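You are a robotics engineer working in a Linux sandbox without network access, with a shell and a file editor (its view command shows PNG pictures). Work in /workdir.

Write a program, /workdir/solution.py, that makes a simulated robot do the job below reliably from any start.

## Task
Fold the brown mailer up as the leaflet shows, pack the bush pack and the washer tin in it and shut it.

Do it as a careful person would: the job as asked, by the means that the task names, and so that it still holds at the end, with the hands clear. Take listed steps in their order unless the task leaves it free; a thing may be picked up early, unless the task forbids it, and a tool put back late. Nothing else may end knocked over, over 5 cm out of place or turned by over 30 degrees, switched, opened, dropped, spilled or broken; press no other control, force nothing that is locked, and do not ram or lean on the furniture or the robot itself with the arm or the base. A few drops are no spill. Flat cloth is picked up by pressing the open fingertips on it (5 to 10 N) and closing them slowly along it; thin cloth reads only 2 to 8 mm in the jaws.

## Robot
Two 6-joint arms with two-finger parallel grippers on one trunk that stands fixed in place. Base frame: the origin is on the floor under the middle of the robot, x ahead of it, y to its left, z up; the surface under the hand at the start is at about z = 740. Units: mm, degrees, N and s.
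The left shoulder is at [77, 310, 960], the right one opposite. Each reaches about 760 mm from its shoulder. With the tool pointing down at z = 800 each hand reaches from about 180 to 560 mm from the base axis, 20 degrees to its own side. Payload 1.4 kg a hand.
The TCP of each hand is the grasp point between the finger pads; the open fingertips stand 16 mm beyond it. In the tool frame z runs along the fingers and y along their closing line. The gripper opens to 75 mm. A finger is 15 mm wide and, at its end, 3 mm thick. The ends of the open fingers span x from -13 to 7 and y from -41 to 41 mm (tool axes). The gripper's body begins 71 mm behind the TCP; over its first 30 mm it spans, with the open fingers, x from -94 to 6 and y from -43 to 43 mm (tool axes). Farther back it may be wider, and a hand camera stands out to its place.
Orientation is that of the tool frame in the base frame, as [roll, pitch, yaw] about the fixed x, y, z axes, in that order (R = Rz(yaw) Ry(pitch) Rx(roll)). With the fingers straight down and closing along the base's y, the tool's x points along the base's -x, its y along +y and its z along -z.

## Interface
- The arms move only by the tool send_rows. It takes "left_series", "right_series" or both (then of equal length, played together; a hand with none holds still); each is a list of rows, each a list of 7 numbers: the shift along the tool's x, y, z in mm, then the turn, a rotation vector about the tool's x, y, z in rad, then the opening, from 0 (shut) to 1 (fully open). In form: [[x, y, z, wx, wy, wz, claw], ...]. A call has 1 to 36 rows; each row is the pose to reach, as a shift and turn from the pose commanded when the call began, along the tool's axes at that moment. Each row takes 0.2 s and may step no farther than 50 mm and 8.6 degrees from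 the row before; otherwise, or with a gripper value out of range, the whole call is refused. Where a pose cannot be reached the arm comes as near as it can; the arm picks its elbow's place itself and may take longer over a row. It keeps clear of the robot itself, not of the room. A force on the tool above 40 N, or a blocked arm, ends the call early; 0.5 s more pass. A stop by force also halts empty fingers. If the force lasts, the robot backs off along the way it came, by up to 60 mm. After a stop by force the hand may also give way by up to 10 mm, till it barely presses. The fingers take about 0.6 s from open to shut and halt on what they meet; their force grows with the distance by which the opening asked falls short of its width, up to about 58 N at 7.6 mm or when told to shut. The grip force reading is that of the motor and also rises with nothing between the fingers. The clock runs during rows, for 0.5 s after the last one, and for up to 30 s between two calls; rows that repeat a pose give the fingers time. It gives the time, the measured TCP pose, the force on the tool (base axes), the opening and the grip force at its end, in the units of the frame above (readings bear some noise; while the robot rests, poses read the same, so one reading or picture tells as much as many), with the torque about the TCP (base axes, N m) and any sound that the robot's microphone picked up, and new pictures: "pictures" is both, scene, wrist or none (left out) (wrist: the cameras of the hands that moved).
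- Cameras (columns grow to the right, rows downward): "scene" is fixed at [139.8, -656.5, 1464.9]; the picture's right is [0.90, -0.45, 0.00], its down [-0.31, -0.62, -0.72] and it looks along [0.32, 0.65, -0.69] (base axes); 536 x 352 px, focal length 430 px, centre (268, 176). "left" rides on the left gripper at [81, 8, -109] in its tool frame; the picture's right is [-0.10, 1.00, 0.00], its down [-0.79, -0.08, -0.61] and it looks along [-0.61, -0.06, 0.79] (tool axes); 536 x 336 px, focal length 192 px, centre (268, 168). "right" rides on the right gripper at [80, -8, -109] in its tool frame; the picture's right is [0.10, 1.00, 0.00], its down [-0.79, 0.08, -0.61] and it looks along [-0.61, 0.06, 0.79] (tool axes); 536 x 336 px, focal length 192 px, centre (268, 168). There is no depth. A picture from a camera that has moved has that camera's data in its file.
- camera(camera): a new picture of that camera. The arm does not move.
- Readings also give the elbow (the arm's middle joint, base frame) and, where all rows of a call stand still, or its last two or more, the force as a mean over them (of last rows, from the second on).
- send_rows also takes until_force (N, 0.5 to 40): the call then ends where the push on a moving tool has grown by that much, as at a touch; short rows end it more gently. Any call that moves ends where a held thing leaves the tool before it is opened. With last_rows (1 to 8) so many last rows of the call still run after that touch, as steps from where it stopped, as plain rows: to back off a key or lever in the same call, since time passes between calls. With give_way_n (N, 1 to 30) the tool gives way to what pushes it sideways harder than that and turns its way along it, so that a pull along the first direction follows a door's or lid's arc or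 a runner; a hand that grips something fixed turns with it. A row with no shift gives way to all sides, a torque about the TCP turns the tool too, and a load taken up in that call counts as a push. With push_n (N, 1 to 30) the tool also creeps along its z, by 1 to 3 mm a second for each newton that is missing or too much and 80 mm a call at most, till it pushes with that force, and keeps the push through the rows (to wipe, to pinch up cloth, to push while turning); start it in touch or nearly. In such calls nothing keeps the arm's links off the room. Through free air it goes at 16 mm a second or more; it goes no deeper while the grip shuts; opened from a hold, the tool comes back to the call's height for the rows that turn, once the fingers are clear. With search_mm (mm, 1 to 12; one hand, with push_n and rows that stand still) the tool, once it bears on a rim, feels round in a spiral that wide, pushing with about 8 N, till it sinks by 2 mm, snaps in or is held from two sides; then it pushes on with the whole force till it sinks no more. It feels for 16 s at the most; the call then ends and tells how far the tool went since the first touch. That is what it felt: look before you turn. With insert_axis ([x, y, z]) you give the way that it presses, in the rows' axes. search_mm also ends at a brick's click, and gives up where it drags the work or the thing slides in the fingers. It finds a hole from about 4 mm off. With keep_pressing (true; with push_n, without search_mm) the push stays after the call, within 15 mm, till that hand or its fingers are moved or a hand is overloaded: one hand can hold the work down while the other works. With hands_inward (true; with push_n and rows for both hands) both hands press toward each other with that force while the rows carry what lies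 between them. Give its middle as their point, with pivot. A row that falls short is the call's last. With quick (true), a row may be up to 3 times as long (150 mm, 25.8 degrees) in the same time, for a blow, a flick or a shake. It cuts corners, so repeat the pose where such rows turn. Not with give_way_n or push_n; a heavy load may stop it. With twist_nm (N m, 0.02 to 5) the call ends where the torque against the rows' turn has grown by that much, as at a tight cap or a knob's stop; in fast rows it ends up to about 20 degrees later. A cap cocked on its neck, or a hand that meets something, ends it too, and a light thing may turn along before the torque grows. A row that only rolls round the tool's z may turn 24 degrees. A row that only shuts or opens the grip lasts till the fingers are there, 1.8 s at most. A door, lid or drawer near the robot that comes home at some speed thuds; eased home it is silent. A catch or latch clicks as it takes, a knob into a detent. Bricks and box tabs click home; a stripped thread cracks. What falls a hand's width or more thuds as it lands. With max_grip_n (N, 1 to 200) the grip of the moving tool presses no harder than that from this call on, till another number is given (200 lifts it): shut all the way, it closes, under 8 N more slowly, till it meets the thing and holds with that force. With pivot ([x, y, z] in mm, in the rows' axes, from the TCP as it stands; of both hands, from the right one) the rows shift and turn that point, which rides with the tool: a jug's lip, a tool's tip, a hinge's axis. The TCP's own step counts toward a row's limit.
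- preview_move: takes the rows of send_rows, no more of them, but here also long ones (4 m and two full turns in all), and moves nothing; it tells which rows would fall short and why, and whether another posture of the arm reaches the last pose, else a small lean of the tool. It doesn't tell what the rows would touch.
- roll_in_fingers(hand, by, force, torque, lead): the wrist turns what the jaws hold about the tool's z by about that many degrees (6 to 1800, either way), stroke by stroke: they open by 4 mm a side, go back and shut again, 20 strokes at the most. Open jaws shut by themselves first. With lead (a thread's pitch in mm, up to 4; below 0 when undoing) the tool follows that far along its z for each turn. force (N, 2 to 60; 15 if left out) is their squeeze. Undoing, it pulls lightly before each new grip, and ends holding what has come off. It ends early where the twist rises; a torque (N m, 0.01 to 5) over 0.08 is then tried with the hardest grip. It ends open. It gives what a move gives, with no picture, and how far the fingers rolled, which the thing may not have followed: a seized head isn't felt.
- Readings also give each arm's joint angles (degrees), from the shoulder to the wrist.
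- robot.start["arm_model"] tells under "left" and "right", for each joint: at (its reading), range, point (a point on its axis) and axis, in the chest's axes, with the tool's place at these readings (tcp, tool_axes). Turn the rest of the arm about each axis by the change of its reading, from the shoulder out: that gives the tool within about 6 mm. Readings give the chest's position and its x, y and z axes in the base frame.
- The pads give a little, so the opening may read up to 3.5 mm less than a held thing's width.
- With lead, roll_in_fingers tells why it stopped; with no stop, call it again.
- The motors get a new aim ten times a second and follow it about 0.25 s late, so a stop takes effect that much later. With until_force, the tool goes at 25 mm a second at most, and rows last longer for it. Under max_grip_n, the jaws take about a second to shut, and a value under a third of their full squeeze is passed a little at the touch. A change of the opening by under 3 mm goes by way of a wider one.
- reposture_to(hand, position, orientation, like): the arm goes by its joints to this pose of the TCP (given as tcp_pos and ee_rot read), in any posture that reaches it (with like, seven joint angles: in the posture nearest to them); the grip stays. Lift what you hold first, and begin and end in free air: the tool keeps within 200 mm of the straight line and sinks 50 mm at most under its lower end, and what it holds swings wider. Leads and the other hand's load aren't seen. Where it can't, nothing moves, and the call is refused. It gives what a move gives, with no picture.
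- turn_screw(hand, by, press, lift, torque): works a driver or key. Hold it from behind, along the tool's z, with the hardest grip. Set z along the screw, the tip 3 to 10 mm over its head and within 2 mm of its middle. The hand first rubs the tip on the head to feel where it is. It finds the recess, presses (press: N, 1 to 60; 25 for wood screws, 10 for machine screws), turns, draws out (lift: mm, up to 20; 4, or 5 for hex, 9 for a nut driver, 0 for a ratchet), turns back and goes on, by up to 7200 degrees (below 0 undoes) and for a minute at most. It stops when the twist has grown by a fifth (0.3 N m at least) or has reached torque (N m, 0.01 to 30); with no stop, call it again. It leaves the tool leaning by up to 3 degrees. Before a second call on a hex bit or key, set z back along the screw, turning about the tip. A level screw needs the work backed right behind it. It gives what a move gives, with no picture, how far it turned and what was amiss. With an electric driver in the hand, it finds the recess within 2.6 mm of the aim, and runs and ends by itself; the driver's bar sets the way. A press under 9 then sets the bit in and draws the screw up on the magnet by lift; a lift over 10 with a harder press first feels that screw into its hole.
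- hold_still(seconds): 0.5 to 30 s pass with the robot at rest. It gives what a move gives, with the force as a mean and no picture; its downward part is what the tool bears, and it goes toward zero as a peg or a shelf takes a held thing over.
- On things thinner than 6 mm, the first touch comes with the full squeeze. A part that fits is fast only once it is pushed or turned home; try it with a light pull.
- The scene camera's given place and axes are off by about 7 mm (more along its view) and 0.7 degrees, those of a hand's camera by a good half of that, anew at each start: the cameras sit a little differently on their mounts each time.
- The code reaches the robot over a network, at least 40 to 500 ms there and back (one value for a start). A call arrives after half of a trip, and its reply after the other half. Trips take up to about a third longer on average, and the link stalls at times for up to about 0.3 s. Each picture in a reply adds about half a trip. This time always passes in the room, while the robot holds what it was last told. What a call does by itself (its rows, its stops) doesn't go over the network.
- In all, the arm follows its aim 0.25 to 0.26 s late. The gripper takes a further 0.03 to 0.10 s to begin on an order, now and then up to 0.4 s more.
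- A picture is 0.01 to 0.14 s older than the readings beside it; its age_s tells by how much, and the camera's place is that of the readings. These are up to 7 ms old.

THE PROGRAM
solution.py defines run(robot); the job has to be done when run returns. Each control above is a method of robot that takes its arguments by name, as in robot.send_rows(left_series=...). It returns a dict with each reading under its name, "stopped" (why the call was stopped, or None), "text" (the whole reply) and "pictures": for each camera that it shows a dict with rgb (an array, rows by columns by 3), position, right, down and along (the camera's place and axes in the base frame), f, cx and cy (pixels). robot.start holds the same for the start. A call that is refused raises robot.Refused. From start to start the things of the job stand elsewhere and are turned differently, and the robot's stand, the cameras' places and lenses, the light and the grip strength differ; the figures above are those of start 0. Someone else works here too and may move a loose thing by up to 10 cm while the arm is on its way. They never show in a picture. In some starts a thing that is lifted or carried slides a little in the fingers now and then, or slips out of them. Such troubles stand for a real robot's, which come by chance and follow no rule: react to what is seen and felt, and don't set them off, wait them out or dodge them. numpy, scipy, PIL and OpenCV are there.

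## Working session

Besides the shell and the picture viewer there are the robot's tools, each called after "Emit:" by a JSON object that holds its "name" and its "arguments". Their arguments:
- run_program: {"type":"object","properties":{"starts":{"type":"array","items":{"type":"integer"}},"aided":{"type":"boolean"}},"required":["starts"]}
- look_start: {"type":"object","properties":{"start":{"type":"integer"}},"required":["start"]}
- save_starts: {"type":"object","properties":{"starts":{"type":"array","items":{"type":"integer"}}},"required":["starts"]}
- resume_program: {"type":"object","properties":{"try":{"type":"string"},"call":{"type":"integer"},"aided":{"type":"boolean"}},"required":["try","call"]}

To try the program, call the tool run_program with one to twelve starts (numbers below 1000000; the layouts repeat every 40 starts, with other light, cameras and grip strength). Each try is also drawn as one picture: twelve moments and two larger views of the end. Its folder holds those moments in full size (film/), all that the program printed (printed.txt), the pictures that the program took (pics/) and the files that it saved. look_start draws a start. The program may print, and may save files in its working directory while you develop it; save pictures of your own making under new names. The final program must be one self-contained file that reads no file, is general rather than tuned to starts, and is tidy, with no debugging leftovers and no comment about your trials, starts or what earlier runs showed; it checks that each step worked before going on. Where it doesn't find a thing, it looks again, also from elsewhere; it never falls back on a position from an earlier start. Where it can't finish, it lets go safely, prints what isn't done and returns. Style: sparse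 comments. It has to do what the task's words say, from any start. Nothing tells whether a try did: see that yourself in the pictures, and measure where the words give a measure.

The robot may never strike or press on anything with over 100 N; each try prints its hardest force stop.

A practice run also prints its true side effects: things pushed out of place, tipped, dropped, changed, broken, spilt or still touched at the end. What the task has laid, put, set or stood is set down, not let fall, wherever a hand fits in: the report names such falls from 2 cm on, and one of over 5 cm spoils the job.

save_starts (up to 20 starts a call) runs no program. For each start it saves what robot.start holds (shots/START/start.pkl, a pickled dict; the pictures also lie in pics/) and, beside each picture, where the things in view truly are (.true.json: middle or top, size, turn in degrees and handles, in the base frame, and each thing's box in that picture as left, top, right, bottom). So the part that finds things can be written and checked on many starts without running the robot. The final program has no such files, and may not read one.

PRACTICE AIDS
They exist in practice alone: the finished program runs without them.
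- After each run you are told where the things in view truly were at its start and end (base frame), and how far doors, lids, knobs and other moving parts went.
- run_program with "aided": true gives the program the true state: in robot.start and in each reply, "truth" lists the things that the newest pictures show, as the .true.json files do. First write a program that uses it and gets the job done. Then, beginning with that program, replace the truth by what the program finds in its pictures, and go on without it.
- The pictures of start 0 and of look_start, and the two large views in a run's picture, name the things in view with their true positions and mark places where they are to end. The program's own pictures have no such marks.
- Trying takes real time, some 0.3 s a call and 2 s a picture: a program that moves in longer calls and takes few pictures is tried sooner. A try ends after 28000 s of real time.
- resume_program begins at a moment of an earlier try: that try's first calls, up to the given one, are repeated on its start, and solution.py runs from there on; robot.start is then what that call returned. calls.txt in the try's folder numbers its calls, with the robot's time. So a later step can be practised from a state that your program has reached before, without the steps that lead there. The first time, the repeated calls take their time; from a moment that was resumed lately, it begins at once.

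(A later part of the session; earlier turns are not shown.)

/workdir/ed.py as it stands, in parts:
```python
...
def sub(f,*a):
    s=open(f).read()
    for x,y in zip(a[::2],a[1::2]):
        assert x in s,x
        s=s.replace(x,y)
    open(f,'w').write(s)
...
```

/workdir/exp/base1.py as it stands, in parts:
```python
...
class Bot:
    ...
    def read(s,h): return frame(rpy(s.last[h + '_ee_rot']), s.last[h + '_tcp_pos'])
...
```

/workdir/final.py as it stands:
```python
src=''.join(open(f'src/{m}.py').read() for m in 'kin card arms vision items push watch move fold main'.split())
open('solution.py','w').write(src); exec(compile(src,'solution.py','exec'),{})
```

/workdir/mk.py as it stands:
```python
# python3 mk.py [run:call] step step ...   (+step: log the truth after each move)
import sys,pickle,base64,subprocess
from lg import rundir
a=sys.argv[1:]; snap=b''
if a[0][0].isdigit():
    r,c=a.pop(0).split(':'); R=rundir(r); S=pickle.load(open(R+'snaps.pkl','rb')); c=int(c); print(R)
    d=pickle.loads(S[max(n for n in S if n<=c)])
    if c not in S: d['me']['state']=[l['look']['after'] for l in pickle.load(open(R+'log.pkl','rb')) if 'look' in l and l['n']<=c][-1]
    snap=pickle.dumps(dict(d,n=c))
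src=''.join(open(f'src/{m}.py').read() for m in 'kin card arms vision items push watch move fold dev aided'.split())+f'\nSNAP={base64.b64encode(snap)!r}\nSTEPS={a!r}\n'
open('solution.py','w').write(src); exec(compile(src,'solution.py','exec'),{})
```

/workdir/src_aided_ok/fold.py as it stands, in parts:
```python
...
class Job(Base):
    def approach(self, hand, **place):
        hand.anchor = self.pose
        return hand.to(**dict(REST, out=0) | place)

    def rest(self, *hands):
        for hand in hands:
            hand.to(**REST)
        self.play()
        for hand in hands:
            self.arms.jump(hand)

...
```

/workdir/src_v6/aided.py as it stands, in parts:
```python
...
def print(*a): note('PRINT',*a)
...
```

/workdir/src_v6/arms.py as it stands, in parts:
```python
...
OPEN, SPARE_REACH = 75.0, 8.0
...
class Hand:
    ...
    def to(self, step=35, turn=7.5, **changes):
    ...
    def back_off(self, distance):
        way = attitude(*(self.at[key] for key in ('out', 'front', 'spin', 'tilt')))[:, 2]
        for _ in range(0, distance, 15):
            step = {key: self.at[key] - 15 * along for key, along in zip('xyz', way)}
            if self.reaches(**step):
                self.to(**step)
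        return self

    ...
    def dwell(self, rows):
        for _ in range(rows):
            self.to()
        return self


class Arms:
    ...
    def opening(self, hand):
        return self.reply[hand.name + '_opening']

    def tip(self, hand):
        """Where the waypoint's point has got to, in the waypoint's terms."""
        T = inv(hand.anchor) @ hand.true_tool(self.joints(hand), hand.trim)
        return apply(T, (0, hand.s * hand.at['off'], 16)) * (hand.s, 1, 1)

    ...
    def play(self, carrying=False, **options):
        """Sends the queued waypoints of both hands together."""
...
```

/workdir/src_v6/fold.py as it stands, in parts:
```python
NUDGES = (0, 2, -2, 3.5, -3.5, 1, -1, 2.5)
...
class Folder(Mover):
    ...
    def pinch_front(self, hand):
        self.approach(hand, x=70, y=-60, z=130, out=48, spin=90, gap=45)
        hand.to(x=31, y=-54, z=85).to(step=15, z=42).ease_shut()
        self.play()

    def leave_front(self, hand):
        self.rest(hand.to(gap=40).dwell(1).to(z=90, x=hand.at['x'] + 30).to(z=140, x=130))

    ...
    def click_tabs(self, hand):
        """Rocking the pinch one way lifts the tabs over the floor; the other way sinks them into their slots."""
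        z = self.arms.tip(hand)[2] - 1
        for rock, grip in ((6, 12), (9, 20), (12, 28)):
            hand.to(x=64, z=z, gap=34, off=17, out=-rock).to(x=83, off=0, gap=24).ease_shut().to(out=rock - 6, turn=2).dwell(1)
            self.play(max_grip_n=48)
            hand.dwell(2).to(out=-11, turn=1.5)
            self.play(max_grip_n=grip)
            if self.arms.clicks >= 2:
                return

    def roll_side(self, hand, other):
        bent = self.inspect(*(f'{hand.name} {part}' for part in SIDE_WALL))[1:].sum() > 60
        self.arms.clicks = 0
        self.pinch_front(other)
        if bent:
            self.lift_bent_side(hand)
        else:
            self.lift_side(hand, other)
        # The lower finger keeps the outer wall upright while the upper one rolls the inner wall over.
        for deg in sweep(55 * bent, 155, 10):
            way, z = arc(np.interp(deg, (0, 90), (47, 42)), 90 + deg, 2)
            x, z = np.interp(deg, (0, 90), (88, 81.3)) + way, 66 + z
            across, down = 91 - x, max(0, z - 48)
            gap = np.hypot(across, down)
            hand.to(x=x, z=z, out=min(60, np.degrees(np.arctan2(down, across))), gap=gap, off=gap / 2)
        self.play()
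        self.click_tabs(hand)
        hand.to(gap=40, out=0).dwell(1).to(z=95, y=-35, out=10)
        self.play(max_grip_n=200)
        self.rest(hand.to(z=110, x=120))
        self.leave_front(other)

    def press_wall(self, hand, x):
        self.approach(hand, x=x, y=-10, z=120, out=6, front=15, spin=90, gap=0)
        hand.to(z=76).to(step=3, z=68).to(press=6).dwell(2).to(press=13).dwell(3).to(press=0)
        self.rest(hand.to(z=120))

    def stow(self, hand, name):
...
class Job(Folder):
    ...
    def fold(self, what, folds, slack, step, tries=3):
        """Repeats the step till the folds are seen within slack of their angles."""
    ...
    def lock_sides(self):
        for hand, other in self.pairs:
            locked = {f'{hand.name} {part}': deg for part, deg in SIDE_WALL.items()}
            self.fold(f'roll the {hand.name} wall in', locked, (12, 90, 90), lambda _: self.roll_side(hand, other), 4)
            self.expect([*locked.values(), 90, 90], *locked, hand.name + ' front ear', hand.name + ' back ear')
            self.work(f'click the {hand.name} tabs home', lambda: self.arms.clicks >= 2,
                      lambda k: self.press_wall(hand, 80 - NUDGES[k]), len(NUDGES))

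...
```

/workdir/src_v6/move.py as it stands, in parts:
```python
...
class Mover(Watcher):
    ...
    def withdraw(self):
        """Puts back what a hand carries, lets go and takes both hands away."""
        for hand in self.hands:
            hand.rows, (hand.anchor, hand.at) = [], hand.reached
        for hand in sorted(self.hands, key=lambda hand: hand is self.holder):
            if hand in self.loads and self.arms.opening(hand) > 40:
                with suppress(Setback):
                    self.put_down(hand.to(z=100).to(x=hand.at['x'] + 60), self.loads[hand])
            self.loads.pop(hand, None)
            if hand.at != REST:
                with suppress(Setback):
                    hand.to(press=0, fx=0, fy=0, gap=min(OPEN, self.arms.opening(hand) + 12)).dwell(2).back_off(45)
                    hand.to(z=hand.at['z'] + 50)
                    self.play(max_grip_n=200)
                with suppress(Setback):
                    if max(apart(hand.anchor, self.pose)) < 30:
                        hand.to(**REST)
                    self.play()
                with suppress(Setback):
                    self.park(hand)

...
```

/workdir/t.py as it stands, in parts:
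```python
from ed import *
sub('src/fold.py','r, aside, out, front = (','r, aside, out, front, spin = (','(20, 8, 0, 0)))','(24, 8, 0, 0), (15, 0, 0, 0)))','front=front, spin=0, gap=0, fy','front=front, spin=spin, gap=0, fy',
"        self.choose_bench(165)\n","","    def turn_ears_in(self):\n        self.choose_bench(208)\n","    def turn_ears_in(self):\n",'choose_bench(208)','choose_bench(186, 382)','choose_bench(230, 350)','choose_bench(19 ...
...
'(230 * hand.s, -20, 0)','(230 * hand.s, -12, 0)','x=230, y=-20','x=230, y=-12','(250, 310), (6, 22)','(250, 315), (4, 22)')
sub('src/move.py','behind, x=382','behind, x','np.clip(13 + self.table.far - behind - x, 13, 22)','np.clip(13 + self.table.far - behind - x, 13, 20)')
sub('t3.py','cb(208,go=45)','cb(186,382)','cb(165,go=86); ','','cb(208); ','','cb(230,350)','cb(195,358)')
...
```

View /workdir/v/a.png

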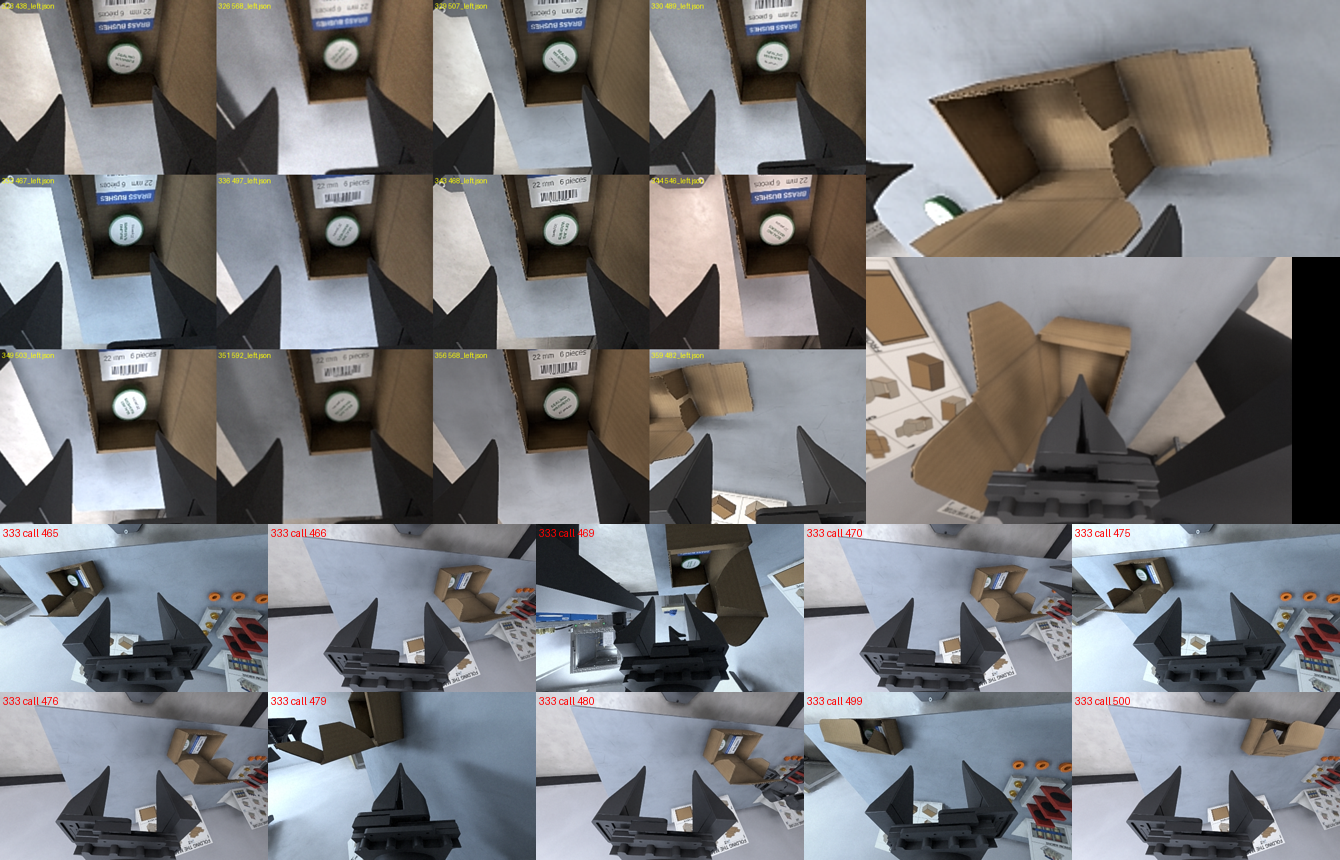

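```bash
cd /workdir && python3 - <<'E'
from ed import *
sub('src/move.py','''                    hand.to(press=0, fx=0, fy=0, gap=min(OPEN, self.arms.opening(hand) + 12)).dwell(2).back_off(45)
''','''                    hand.at = hand.at | dict(zip('xyz', self.arms.tip(hand)), press=0, fx=0, fy=0)
                    hand.to(gap=min(OPEN, self.arms.opening(hand) + 12)).dwell(2).back_off(45)
''')
E
python3 mk.py 'get_ready()' 'raise_walls()' 'turn_ears_in()' '+roll_side(R,L)' 'inspect(*("right "+p for p in SIDE_WALL))'
```

```text
(no output)
```

Emit:
{"name": "run_program", "arguments": {"starts": [359], "aided": true}}

```text
start 359: the program ran to its end; ended at 618 s after 360 calls; force stops 0; side effects: none; picture: runs/080_start359/film.png
truly, at the start (base frame, mm): brown mailer middle [432.0, 118.0, 741.0], turned -8.0 degrees; bush pack middle [599.0, 381.0, 750.0], turned -66.0 degrees; brown mailer inside top [432.0, 121.0, 743.0], turned -8.0 degrees; washer tin middle [311.0, -242.0, 749.0], turned -154.0 degrees; brown mailer left front ear middle [313.0, 48.0, 741.0], turned to -0.0 degrees (shut 90.0, open 0.0); brown mailer front wall middle [421.0, 32.0, 741.0], turned to 0.0 degrees (shut 90.0, open 0.0); brown mailer left wall top middle [276.0, 138.0, 741.0], turned to -0.0 degrees (shut 90.0, open 0.0); brown mailer left outer wall middle [312.0, 134.0, 741.0], turned to -0.0 degrees (shut 90.0, open 0.0); brown mailer left inner wall middle [242.0, 143.0, 741.0], turned to -0.0 degrees (shut 90.0, open 0.0); sealing sleeve middle [373.0, 510.0, 749.0], turned -90.0 degrees; sealing sleeve middle [369.0, 570.0, 749.0], turned -90.0 degrees; blanking slide middle [441.0, 615.0, 799.0], turned -90.0 degrees; sealing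 sleeve middle [373.0, 630.0, 749.0], turned -90.0 degrees; test nipple middle [442.0, 530.0, 766.0], turned -90.0 degrees; brown mailer left back ear middle [335.0, 216.0, 741.0], turned to 0.0 degrees (shut 90.0, open 0.0); brown mailer right front ear middle [529.0, 19.0, 741.0], turned to -0.0 degrees (shut 90.0, open 0.0)
truly, at the end (base frame, mm): brown mailer middle [367.0, -4.0, 741.0], turned -86.0 degrees; bush pack middle [599.0, 381.0, 750.0], turned -66.0 degrees; brown mailer inside top [371.0, -4.0, 743.0], turned -86.0 degrees; washer tin middle [494.0, -299.0, 749.0], turned 131.0 degrees; brown mailer left lid wing middle [420.0, 101.0, 859.0], turned to 0.1 degrees (shut 90.0, open 0.0); brown mailer left inner wall middle [353.0, 188.0, 743.0], turned to 0.4 degrees (shut 90.0, open 0.0); brown mailer right lid wing middle [435.0, -100.0, 859.0], turned to 0.2 degrees (shut 90.0, open 0.0); brown mailer left wall top middle [355.0, 153.0, 742.0], turned to -0.2 degrees (shut 90.0, open 0.0); brown mailer right wall top middle [374.0, -89.0, 807.0], turned to 79.7 degrees (shut 90.0, open 0.0); brown mailer left outer wall middle [358.0, 117.0, 742.0], turned to 0.6 degrees (shut 90.0, open 0.0); brown mailer right outer wall middle [374.0, -92.0, 774.0], turned to 89.6 degrees (shut 90.0, open 0.0); brown mailer left front ear middle [330.0, 76.0, 773.0], turned to 95.7 degrees (shut 90.0, open 0.0); brown mailer left back ear middle [393.0, 82.0, 774.0], turned to 92.5 degrees (shut 90.0, open 0.0); brown mailer right inner wall middle [373.0, -85.0, 776.0], turned to 99.5 degrees (shut 90.0, open 0.0); sealing sleeve middle [373.0, 510.0, 749.0], turned -90.0 degrees; brown mailer right back ear middle [406.0, -86.0, 774.0], turned to 89.5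 degrees (shut 90.0, open 0.0)
truly, parts that move: brown mailer left front ear turns from 90 (shut) to 0 (open) degrees: -0 at the start, -20.3 to 161.3 on the way, 95.7 at the end; brown mailer front wall turns from 90 (shut) to 0 (open) degrees: 0 at the start, 0 to 145.4 on the way, 89.5 at the end; brown mailer left wall top turns from 90 (shut) to 0 (open) degrees: -0 at the start, -0.6 to -0 on the way, -0.2 at the end; brown mailer left outer wall turns from 90 (shut) to 0 (open) degrees: -0 at the start, -0.4 to 9 on the way, 0.6 at the end; brown mailer left inner wall turns from 90 (shut) to 0 (open) degrees: -0 at the start, -0 to 0.7 on the way, 0.4 at the end; brown mailer left back ear turns from 90 (shut) to 0 (open) degrees: 0 at the start, -26.9 to 156.2 on the way, 92.5 at the end; brown mailer right front ear turns from 90 (shut) to 0 (open) degrees: -0 at the start, -20.3 to 158.3 on the way, 89.5 at the end; brown mailer left lid wing turns from 90 (shut) to 0 (open) degrees: 0 at the start, 0 to 0.3 on the way, 0.1 at the end
```

```bash
cd /workdir && sed -n '/square the back/,$p' runs/080*/out.txt | cut -c1-170; python3 - <<'E'
import glob,re
for f in sorted(glob.glob('runs/06[6-9]_start*/out.txt')+glob.glob('runs/078*/out.txt')):
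    t=open(f).read()
    o=[]
    for m in re.finditer(r'-- roll the (\w+) wall in(.*?)-- click(.*?)(?=\n--|\n==)',t,re.S):
        ls=[int(x) for x in re.findall(r'\n(\d+) look',m.group(2))]
        o.append((m.group(1)[0],[int(c)-ls[-2] for c in re.findall(r'! (\d+) [^\n]*click',m.group(2))] if len(ls)>1 else '?',m.group(3).count('look')))
    if o: print(f.split('start')[1][:-8],*[f'{a}{b}p{c}' for a,b,c in o],end='; ')
E
```

```text
-- square the back wall
326 look 0.81 (368.4 -3.4 0.1 y-85.4 t0)  | err [-4,2,1] F=107 rbe=96 lfe=90
336 look 0.88 (365.3 -3.6 0.2 y-85.5 t0)  | err [-2,5,1] F=107 B=88 rbe=96 lfe=90
== +roll_side(R,L) @ 337 t 577
340 look 0.91 (365.3 -3.6 0.2 y-85.5 t0)  | err [-2,4,1] F=108 B=88 rbe=96 lfe=90
344 look 0.77 (365.4 -3.6 0.1 y-85.5 t0) B88 | err [-3,5,1] F=107 rbe=96 lfe=90
  345 (365.1 -4.0 0.3 y-85.9 t0) F90 | l e[1,-1,0] F[0,0,0] op2
  346 (365.3 -3.1 13.8 y-85.8 t9) lO9 | l e[0,0,0] F[0,0,4] op2 | r e[2,-1,-1] F[1,0,2] op0
  347 (365.5 -3.2 13.8 y-85.8 t9) rO4 rT2 | r e[1,1,-1] F[-1,-2,0] op0
  348 (367.8 -3.9 0.7 y-85.5 t1) rO90 rT99 rI54 lO2 | l e[-1,1,1] F[1,0,1] op2 | r e[-1,4,2] F[2,-2,5] op27
  349 (367.8 -3.1 0.3 y-85.5 t0) rfe90 rT70 rI110 | r e[-1,4,2] F[-1,2,3] op8
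  ! 350 heard: click, click
  350 (367.5 -3.3 0.2 y-85.5 t0) rT80 rI101 | r e[0,3,1] F[6,-2,2] op14
  351 (367.4 -3.6 0.2 y-85.5 t0)  | r e[0,3,-2] F[-2,4,-1] op41
== inspect(*("right "+p for p in SIDE_WALL)) @ 356 t 615
359 look 0.78 (367.1 -3.9 0.0 y-85.7 t0)  | err [-3,3,1] F=105 rbe=96 rO=119 rT=6 rI=7 lfe=90
== end @ 360 t 618
106 r[6]p0 l[6]p0; 121 r[]p1 l[4]p0; 144 r[6]p0 l[6]p0; 49 r[6]p0 l[6]p0; 55 r[6]p0 l[6]p0; 63 r[6]p0 l[6]p0; 69 r[]p1 l[]p1; 71 r[6]p0; 73 r[6]p0 l[6]p0; 79 r[7]p0 l[6]p0; 86 r[7]p0 l[6]p0; 54 r[6]p0 l[6]p0; 160 r[6]p0 l[6]p0; 162 r[6]p0 l[6]p0; 163 r[6]p0 l[6]p0; 164 r[6]p0 l[6]p0; 165 r[6]p0 l[6]p0; 167 r[6]p0 l[8]p0; 168 r[6]p0 l[6]p0; 170 r[6]p0 l[6]p0; 171 r[6]p0 l[]p1; 172 r[6]p0 l[6]p0; 173 r[]p1 l[6]p0; 176 r[6]p0 l[]p1; 246 r[]p1 l[6]p0; 250 r[6]p0 l[6]p0; 256 r[6]p0 l[6]p0; 276 r[6]p0 l[]p1; 
```

```bash
cd /workdir && python3 - <<'E'
from ed import *
sub('src/fold.py','''            if self.arms.clicks >= 2:
                return
''','''            if self.arms.clicks >= 2:
                break
        hand.to(gap=40, out=0).dwell(1).to(z=95, y=-35, out=10)
        self.play(max_grip_n=200)
        self.rest(hand.to(z=110, x=120))
''','''        self.click_tabs(hand)
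        hand.to(gap=40, out=0).dwell(1).to(z=95, y=-35, out=10)
        self.play(max_grip_n=200)
        self.rest(hand.to(z=110, x=120))
        self.leave_front(other)
''','''        self.click_tabs(hand)
        self.leave_front(other)

    def pinch_wall(self, hand, other, z):
        self.pinch_front(other)
        self.approach(hand, x=120, y=-35, z=110, out=10, front=25, gap=40)
        hand.to(x=83, z=95).to(step=15, y=-12, z=z, out=0)
        self.play()
        self.click_tabs(hand)
        self.leave_front(other)
''')
E
python3 mk.py 80:360 'expect([90,80,100,90],*("right "+p for p in SIDE_WALL),"front wall")' 'park(L)' 'park(R)' 'inspect()' '+pinch_wall(R,L,28)' '+press_wall(R,80)'
```

```text
runs/080_start359/
```

Emit:
{"name": "resume_program", "arguments": {"try": "079_start359", "call": 435, "aided": true}}

```text
start 359: the program ran to its end; ended at 826 s after 34 calls; force stops 0; side effects: none; picture: runs/081_start359/film.png
truly, at the start (base frame, mm): brown mailer middle [432.0, 118.0, 741.0], turned -8.0 degrees; bush pack middle [599.0, 381.0, 750.0], turned -66.0 degrees; brown mailer inside top [432.0, 121.0, 743.0], turned -8.0 degrees; washer tin middle [311.0, -242.0, 749.0], turned -154.0 degrees; brown mailer left front ear middle [313.0, 48.0, 741.0], turned to -0.0 degrees (shut 90.0, open 0.0); brown mailer front wall middle [421.0, 32.0, 741.0], turned to 0.0 degrees (shut 90.0, open 0.0); brown mailer left wall top middle [276.0, 138.0, 741.0], turned to -0.0 degrees (shut 90.0, open 0.0); brown mailer left outer wall middle [312.0, 134.0, 741.0], turned to -0.0 degrees (shut 90.0, open 0.0); brown mailer left inner wall middle [242.0, 143.0, 741.0], turned to -0.0 degrees (shut 90.0, open 0.0);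 sealing sleeve middle [373.0, 510.0, 749.0], turned -90.0 degrees; sealing sleeve middle [369.0, 570.0, 749.0], turned -90.0 degrees; blanking slide middle [441.0, 615.0, 799.0], turned -90.0 degrees; sealing sleeve middle [373.0, 630.0, 749.0], turned -90.0 degrees; test nipple middle [442.0, 530.0, 766.0], turned -90.0 degrees; brown mailer left back ear middle [335.0, 216.0, 741.0], turned to 0.0 degrees (shut 90.0, open 0.0); brown mailer right front ear middle [529.0, 19.0, 741.0], turned to -0.0 degrees (shut 90.0, open 0.0)
truly, at the end (base frame, mm): brown mailer middle [375.0, -2.0, 741.0], turned -86.0 degrees; bush pack middle [599.0, 381.0, 750.0], turned -66.0 degrees; brown mailer inside top [379.0, -1.0, 743.0], turned -86.0 degrees; washer tin middle [498.0, -300.0, 749.0], turned -80.0 degrees; brown mailer left lid wing middle [430.0, 103.0, 859.0], turned to 0.0 degrees (shut 90.0, open 0.0); brown mailer left inner wall middle [361.0, 190.0, 743.0], turned to 0.4 degrees (shut 90.0, open 0.0); brown mailer right lid wing middle [444.0, -98.0, 859.0], turned to 0.2 degrees (shut 90.0, open 0.0); brown mailer left wall top middle [364.0, 155.0, 742.0], turned to -0.3 degrees (shut 90.0, open 0.0); brown mailer right wall top middle [381.0, -87.0, 807.0], turned to 82.2 degrees (shut 90.0, open 0.0); brown mailer left outer wall middle [366.0, 119.0, 742.0], turned to 0.6 degrees (shut 90.0, open 0.0); brown mailer left front ear middle [339.0, 79.0, 773.0], turned to 95.5 degrees (shut 90.0, open 0.0); brown mailer right outer wall middle [381.0, -90.0, 774.0], turned to 89.7 degrees (shut 90.0, open 0.0); brown mailer left back ear middle [402.0, 84.0, 774.0], turned to 92.4 degrees (shut 90.0, open 0.0); brown mailer right inner wall middle [381.0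, -83.0, 775.0], turned to 98.0 degrees (shut 90.0, open 0.0); sealing sleeve middle [373.0, 510.0, 749.0], turned -90.0 degrees; brown mailer right back ear middle [413.0, -84.0, 774.0], turned to 89.5 degrees (shut 90.0, open 0.0)
truly, parts that move: brown mailer left front ear turns from 90 (shut) to 0 (open) degrees: -0 at the start, -14.4 to 161 on the way, 95.5 at the end; brown mailer front wall turns from 90 (shut) to 0 (open) degrees: 0 at the start, -0.1 to 143.4 on the way, 89.9 at the end; brown mailer left wall top turns from 90 (shut) to 0 (open) degrees: -0 at the start, -0.7 to -0 on the way, -0.3 at the end; brown mailer left outer wall turns from 90 (shut) to 0 (open) degrees: -0 at the start, -0.3 to 9.3 on the way, 0.6 at the end; brown mailer left inner wall turns from 90 (shut) to 0 (open) degrees: -0 at the start, -0 to 0.8 on the way, 0.4 at the end; brown mailer left back ear turns from 90 (shut) to 0 (open) degrees: 0 at the start, -29.2 to 156.1 on the way, 92.4 at the end; brown mailer right front ear turns from 90 (shut) to 0 (open) degrees: -0 at the start, -14.4 to 161 on the way, 89.5 at the end; brown mailer left lid wing turns from 90 (shut) to 0 (open) degrees: 0 at the start, 0 to 0 on the way, 0 at the end
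```

```bash
cd /workdir && cut -c1-170 runs/081*/out.txt
```

```text
== expect([90,80,100,90],*("right "+p for p in SIDE_WALL),"front wall") @ 360 t 753
== park(L) @ 361 t 754
== park(R) @ 363 t 756
== inspect() @ 365 t 758
368 look 0.96 (371.6 -1.9 -0.0 y-86.3 t0) F89 B86 rfe90 rbe90 rO90 rT70 rI109 lfe96 lbe92 | err [-4,5,1] rbe=96 rT=80 rI=100 lfe=90
== +pinch_wall(R,L,28) @ 369 t 760
373 look 0.92 (371.7 -1.7 0.1 y-86.3 t0)  | err [-3,6,1] rbe=96 rT=80 rI=100 lfe=90
  374 (373.7 -1.8 0.1 y-86.4 t0)  | l e[0,1,1] F[1,-1,3] op2
  375 (373.7 -1.9 0.2 y-86.4 t0)  | r e[1,-2,-1] F[1,-3,1] op40
  376 (374.1 -1.4 0.2 y-86.3 t0) rT61 rI118 | r e[0,2,0] F[-4,3,0] op8
  377 (374.8 -1.8 1.2 y-86.0 t1) rT76 rI104 | r e[0,1,1] F[6,-3,4] op14
  378 (374.6 -3.9 1.3 y-86.6 t1) rT62 rI117 | r e[2,-2,-1] F[-6,2,0] op8
  379 (375.7 -1.2 1.7 y-85.7 t1) rT78 rI103 | r e[0,-2,0] F[8,-3,6] op13
  380 (376.3 -5.3 3.2 y-87.1 t2) rT59 rI120 | r e[4,0,-1] F[-5,1,3] op9
  381 (375.0 -1.0 1.5 y-85.7 t1) rT75 rI105 | r e[0,-1,1] F[9,-3,6] op13
  382 (374.8 -1.4 0.8 y-86.0 t0)  | r e[-1,1,0] F[-3,2,-1] op40
== +press_wall(R,80) @ 387 t 813
391 look 0.89 (374.9 -1.6 0.0 y-86.1 t0)  | err [-4,3,1] rbe=96 rT=80 rI=100 lfe=90
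  ! 392 heard: click, click
== end @ 394 t 826
```

```bash
cd /workdir && python3 - <<'E'
from ed import *
sub('src/fold.py','def pinch_wall(self, hand, other, z):','def pinch_wall(self, hand, other):','y=-12, z=z, out=0)','y=-12, z=28, out=0)',
'lambda k: self.press_wall(hand, 80 - NUDGES[k]), len(NUDGES))','lambda k: self.pinch_wall(hand, other) if k % 2 else self.press_wall(hand, 80 - NUDGES[k // 2]), 9)')
E
python3 final.py && cp -r src src_v7 && cp solution.py solution_v7.py; diff solution_v6.py solution.py; awk 'length>130' solution.py | wc -l
```

```text
981c981,982
<                     hand.to(press=0, fx=0, fy=0, gap=min(OPEN, self.arms.opening(hand) + 12)).dwell(2).back_off(45)
---
>                     hand.at = hand.at | dict(zip('xyz', self.arms.tip(hand)), press=0, fx=0, fy=0)
>                     hand.to(gap=min(OPEN, self.arms.opening(hand) + 12)).dwell(2).back_off(45)
1344c1345,1348
<                 return
---
>                 break
>         hand.to(gap=40, out=0).dwell(1).to(z=95, y=-35, out=10)
>         self.play(max_grip_n=200)
>         self.rest(hand.to(z=110, x=120))
1363,1365c1367,1374
<         hand.to(gap=40, out=0).dwell(1).to(z=95, y=-35, out=10)
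<         self.play(max_grip_n=200)
<         self.rest(hand.to(z=110, x=120))
---
>         self.leave_front(other)
> 
>     def pinch_wall(self, hand, other):
>         self.pinch_front(other)
>         self.approach(hand, x=120, y=-35, z=110, out=10, front=25, gap=40)
>         hand.to(x=83, z=95).to(step=15, y=-12, z=28, out=0)
>         self.play()
>         self.click_tabs(hand)
1550c1559
<                       lambda k: self.press_wall(hand, 80 - NUDGES[k]), len(NUDGES))
---
>                       lambda k: self.pinch_wall(hand, other) if k % 2 else self.press_wall(hand, 80 - NUDGES[k // 2]), 9)
0
```

Emit:
{"name": "run_program", "arguments": {"starts": [399,373,360,362,365,367,374,377,380,387,394,398]}}

```text
start 399: the program ran to its end; ended at 1067 s after 582 calls; force stops 1, the hardest at 40 N; side effects: none; picture: runs/082_start399/film.png
truly, at the start (base frame, mm): brown mailer middle [432.0, 117.0, 741.0], turned -8.0 degrees; bush pack middle [599.0, 381.0, 750.0], turned -66.0 degrees; brown mailer inside top [433.0, 121.0, 743.0], turned -8.0 degrees; washer tin middle [310.0, -242.0, 749.0], turned -154.0 degrees; brown mailer left front ear middle [313.0, 47.0, 741.0], turned to -0.0 degrees (shut 90.0, open 0.0); brown mailer front wall middle [421.0, 32.0, 741.0], turned to 0.0 degrees (shut 90.0, open 0.0); sealing sleeve middle [373.0, 510.0, 749.0], turned -90.0 degrees; sealing sleeve middle [369.0, 570.0, 749.0], turned -90.0 degrees; brown mailer left outer wall middle [312.0, 133.0, 741.0], turned to -0.0 degrees (shut 90.0, open 0.0); brown mailer left wall top middle [276.0, 138.0, 741.0], turned to -0.0 degrees (shut 90.0, open 0.0); brown mailer right front ear middle [529.0, 19.0, 741.0], turned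 to -0.0 degrees (shut 90.0, open 0.0); sealing sleeve middle [373.0, 630.0, 749.0], turned -90.0 degrees; brown mailer left inner wall middle [242.0, 143.0, 741.0], turned to -0.0 degrees (shut 90.0, open 0.0); blanking slide middle [441.0, 615.0, 799.0], turned -90.0 degrees; test nipple middle [442.0, 530.0, 766.0], turned -90.0 degrees; brown mailer left lid wing middle [355.0, 301.0, 741.0], turned to 0.0 degrees (shut 90.0, open 0.0)
truly, at the end (base frame, mm): brown mailer left wall top middle [353.0, 83.0, 807.0], turned to 84.0 degrees (shut 90.0, open 0.0); brown mailer right wall top middle [354.0, -87.0, 807.0], turned to 79.2 degrees (shut 90.0, open 0.0); brown mailer left outer wall middle [353.0, 86.0, 774.0], turned to 89.6 degrees (shut 90.0, open 0.0); brown mailer right outer wall middle [354.0, -91.0, 774.0], turned to 89.7 degrees (shut 90.0, open 0.0); brown mailer left inner wall middle [353.0, 79.0, 775.0], turned to 95.3 degrees (shut 90.0, open 0.0); brown mailer right inner wall middle [354.0, -83.0, 776.0], turned to 100.0 degrees (shut 90.0, open 0.0); sealing sleeve middle [373.0, 510.0, 749.0], turned -90.0 degrees; test nipple middle [442.0, 530.0, 766.0], turned -90.0 degrees; brown mailer lid middle [354.0, -2.0, 804.0], turned to 91.9 degrees (shut 90.0, open 0.0); test nipple middle [490.0, 530.0, 766.0], turned -90.0 degrees; sealing sleeve middle [369.0, 570.0, 749.0], turned -90.0 degrees; nipple holder middle [490.0, 530.0, 750.0], turned -90.0 degrees; brown mailer front wall middle [299.0, -2.0, 774.0], turned to 89.8 degrees (shut 90.0, open 0.0); test nipple middle [538.0, 530.0, 766.0], turned -90.0 degrees; blanking slide middle [441.0, 615.0, 799.0], turned -90.0 degrees; blanking slide middle [489.0, 615.0, 799.0],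 turned -90.0 degrees
truly, parts that move: brown mailer left front ear turns from 90 (shut) to 0 (open) degrees: -0 at the start, -26.9 to 161.9 on the way, 89.5 at the end; brown mailer front wall turns from 90 (shut) to 0 (open) degrees: 0 at the start, 0 to 147.7 on the way, 89.8 at the end; brown mailer left outer wall turns from 90 (shut) to 0 (open) degrees: -0 at the start, -0.4 to 90.4 on the way, 89.6 at the end; brown mailer left wall top turns from 90 (shut) to 0 (open) degrees: -0 at the start, -0.6 to 99 on the way, 84 at the end; brown mailer right front ear turns from 90 (shut) to 0 (open) degrees: -0 at the start, -26.9 to 162.2 on the way, 89.5 at the end; brown mailer left inner wall turns from 90 (shut) to 0 (open) degrees: -0 at the start, -0 to 120.9 on the way, 95.3 at the end; brown mailer left lid wing turns from 90 (shut) to 0 (open) degrees: 0 at the start, 0 to 160.1 on the way, 94.4 at the end; brown mailer left back ear turns from 90 (shut) to 0 (open) degrees: 0 at the start, -33.1 to 153.3 on the way, 89.5 at the end
While trying to roll the right wall in: stopped in row 6 (left hand): the force on the tool passed its limit at 40 N (the readings are from after the stop); the commanded pose is now the measured one
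The mailer is folded, packed and shut.

start 373: the program ran to its end; ended at 1153 s after 538 calls; force stops 0; side effects: none; picture: runs/082_start373/film.png
truly, at the start (base frame, mm): brown mailer middle [413.0, 30.0, 741.0], turned -120.0 degrees; bush pack middle [579.0, 247.0, 750.0], turned -175.0 degrees; brown mailer inside top [417.0, 28.0, 743.0], turned -120.0 degrees; washer tin middle [516.0, -239.0, 749.0], turned 93.0 degrees; sealing sleeve middle [419.0, 570.0, 749.0], turned -90.0 degrees; sealing sleeve middle [423.0, 510.0, 749.0], turned -90.0 degrees; blanking slide middle [491.0, 615.0, 799.0], turned -90.0 degrees; sealing sleeve middle [423.0, 630.0, 749.0], turned -90.0 degrees; test nipple middle [492.0, 530.0, 766.0], turned -90.0 degrees; blanking slide middle [539.0, 615.0, 799.0], turned -90.0 degrees; test nipple middle [540.0, 530.0, 766.0], turned -90.0 degrees; nipple holder middle [540.0, 530.0, 750.0], turned -90.0 degrees; slide holder middle [540.0, 615.0, 755.0], turned -90.0 degrees; blanking slide middle [587.0, 615.0, 799.0], turned -90.0 degrees; test nipple middle [588.0, 530.0, 766.0], turned -90.0 degrees; clamp bar middle [380.0, 860.0, 746.0], turned -90.0 degrees
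truly, at the end (base frame, mm): brown mailer left wall top middle [338.0, 89.0, 807.0], turned to 82.5 degrees (shut 90.0, open 0.0); brown mailer right wall top middle [338.0, -82.0, 807.0], turned to 81.4 degrees (shut 90.0, open 0.0); brown mailer left outer wall middle [338.0, 92.0, 774.0], turned to 89.6 degrees (shut 90.0, open 0.0); brown mailer right outer wall middle [338.0, -85.0, 774.0], turned to 89.6 degrees (shut 90.0, open 0.0); brown mailer left inner wall middle [338.0, 85.0, 775.0], turned to 96.8 degrees (shut 90.0, open 0.0); brown mailer right inner wall middle [338.0, -78.0, 776.0], turned to 97.9 degrees (shut 90.0, open 0.0); sealing sleeve middle [423.0, 510.0, 749.0], turned -90.0 degrees; brown mailer lid middle [338.0, 4.0, 804.0], turned to 91.3 degrees (shut 90.0, open 0.0); test nipple middle [492.0, 530.0, 766.0], turned -90.0 degrees; sealing sleeve middle [419.0, 570.0, 749.0], turned -90.0 degrees; brown mailer front wall middle [283.0, 4.0, 774.0], turned to 89.2 degrees (shut 90.0, open 0.0); test nipple middle [540.0, 530.0, 766.0], turned -90.0 degrees; nipple holder middle [540.0, 530.0, 750.0], turned -90.0 degrees; blanking slide middle [491.0, 615.0, 799.0], turned -90.0 degrees; sealing sleeve middle [423.0, 630.0, 749.0], turned -90.0 degrees; test nipple middle [588.0, 530.0, 766.0], turned -90.0 degrees
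truly, parts that move: brown mailer left front ear turns from 90 (shut) to 0 (open) degrees: -0 at the start, -14.2 to 151.9 on the way, 89.5 at the end; brown mailer left inner wall turns from 90 (shut) to 0 (open) degrees: 0 at the start, 0 to 120.9 on the way, 96.8 at the end; brown mailer left wall top turns from 90 (shut) to 0 (open) degrees: 0 at the start, -0.6 to 97.7 on the way, 82.5 at the end; brown mailer left outer wall turns from 90 (shut) to 0 (open) degrees: -0 at the start, -0.4 to 90.4 on the way, 89.6 at the end; brown mailer front wall turns from 90 (shut) to 0 (open) degrees: 0 at the start, 0 to 143.3 on the way, 89.2 at the end; brown mailer left back ear turns from 90 (shut) to 0 (open) degrees: 0 at the start, -26 to 155.7 on the way, 89.5 at the end; brown mailer right inner wall turns from 90 (shut) to 0 (open) degrees: 0 at the start, -0.1 to 121 on the way, 97.9 at the end; brown mailer right wall top turns from 90 (shut) to 0 (open) degrees: 0 at the start, 0 to 98.1 on the way, 81.4 at the end
The mailer is folded, packed and shut.

start 360: the program ran to its end; ended at 927 s after 506 calls; force stops 0; side effects: none; picture: runs/082_start360/film.png
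truly, at the start (base frame, mm): brown mailer middle [353.0, -37.0, 741.0], turned -116.0 degrees; bush pack middle [569.0, 316.0, 750.0], turned 159.0 degrees; brown mailer inside top [356.0, -39.0, 743.0], turned -116.0 degrees; washer tin middle [455.0, -371.0, 749.0], turned -141.0 degrees; sealing sleeve middle [373.0, 510.0, 749.0], turned -90.0 degrees; sealing sleeve middle [369.0, 570.0, 749.0], turned -90.0 degrees; test nipple middle [442.0, 530.0, 766.0], turned -90.0 degrees; blanking slide middle [441.0, 615.0, 799.0], turned -90.0 degrees; sealing sleeve middle [373.0, 630.0, 749.0], turned -90.0 degrees; test nipple middle [490.0, 530.0, 766.0], turned -90.0 degrees; nipple holder middle [490.0, 530.0, 750.0], turned -90.0 degrees; test nipple middle [538.0, 530.0, 766.0], turned -90.0 degrees; slide holder middle [490.0, 615.0, 755.0], turned -90.0 degrees; brown mailer right inner wall middle [268.0, -209.0, 741.0], turned to 0.0 degrees (shut 90.0, open 0.0); brown mailer right wall top middle [284.0, -178.0, 741.0], turned to 0.0 degrees (shut 90.0, open 0.0); brown mailer right back ear middle [381.0, -172.0, 741.0], turned to 0.0 degrees (shut 90.0, open 0.0)
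truly, at the end (base frame, mm): brown mailer right wall top middle [369.0, -79.0, 807.0], turned to 79.6 degrees (shut 90.0, open 0.0); brown mailer left wall top middle [358.0, 91.0, 807.0], turned to 79.6 degrees (shut 90.0, open 0.0); brown mailer right outer wall middle [369.0, -82.0, 774.0], turned to 89.7 degrees (shut 90.0, open 0.0); brown mailer right inner wall middle [369.0, -75.0, 776.0], turned to 99.7 degrees (shut 90.0, open 0.0); brown mailer left outer wall middle [358.0, 95.0, 774.0], turned to 89.7 degrees (shut 90.0, open 0.0); sealing sleeve middle [373.0, 510.0, 749.0], turned -90.0 degrees; brown mailer left inner wall middle [358.0, 88.0, 776.0], turned to 99.7 degrees (shut 90.0, open 0.0); brown mailer left lid wing middle [361.0, 82.0, 780.0], turned to 92.3 degrees (shut 90.0, open 0.0); test nipple middle [442.0, 530.0, 766.0], turned -90.0 degrees; sealing sleeve middle [369.0, 570.0, 749.0], turned -90.0 degrees; brown mailer lid middle [365.0, 7.0, 804.0], turned to 92.3 degrees (shut 90.0, open 0.0); test nipple middle [490.0, 530.0, 766.0], turned -90.0 degrees; nipple holder middle [490.0, 530.0, 750.0], turned -90.0 degrees; brown mailer front wall middle [310.0, 3.0, 774.0], turned to 90.3 degrees (shut 90.0, open 0.0); blanking slide middle [441.0, 615.0, 799.0], turned -90.0 degrees; brown mailer back wall middle [417.0, 10.0, 774.0], turned to 90.2 degrees (shut 90.0, open 0.0)
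truly, parts that move: brown mailer right inner wall turns from 90 (shut) to 0 (open) degrees: 0 at the start, 0 to 115.4 on the way, 99.7 at the end; brown mailer right wall top turns from 90 (shut) to 0 (open) degrees: 0 at the start, 0 to 99.1 on the way, 79.6 at the end; brown mailer right back ear turns from 90 (shut) to 0 (open) degrees: 0 at the start, -34.9 to 154.4 on the way, 89.5 at the end; brown mailer right outer wall turns from 90 (shut) to 0 (open) degrees: -0 at the start, -0 to 90.4 on the way, 89.7 at the end; brown mailer right lid wing turns from 90 (shut) to 0 (open) degrees: 0 at the start, 0 to 161 on the way, 94.7 at the end; brown mailer left inner wall turns from 90 (shut) to 0 (open) degrees: 0 at the start, 0 to 116 on the way, 99.7 at the end; brown mailer left front ear turns from 90 (shut) to 0 (open) degrees: -0 at the start, -25.3 to 161.7 on the way, 89.5 at the end; brown mailer left wall top turns from 90 (shut) to 0 (open) degrees: 0 at the start, -0.8 to 98.6 on the way, 79.6 at the end
The mailer is folded, packed and shut.

start 362: the program ran to its end; ended at 969 s after 533 calls; force stops 0; side effects: none; picture: runs/082_start362/film.png
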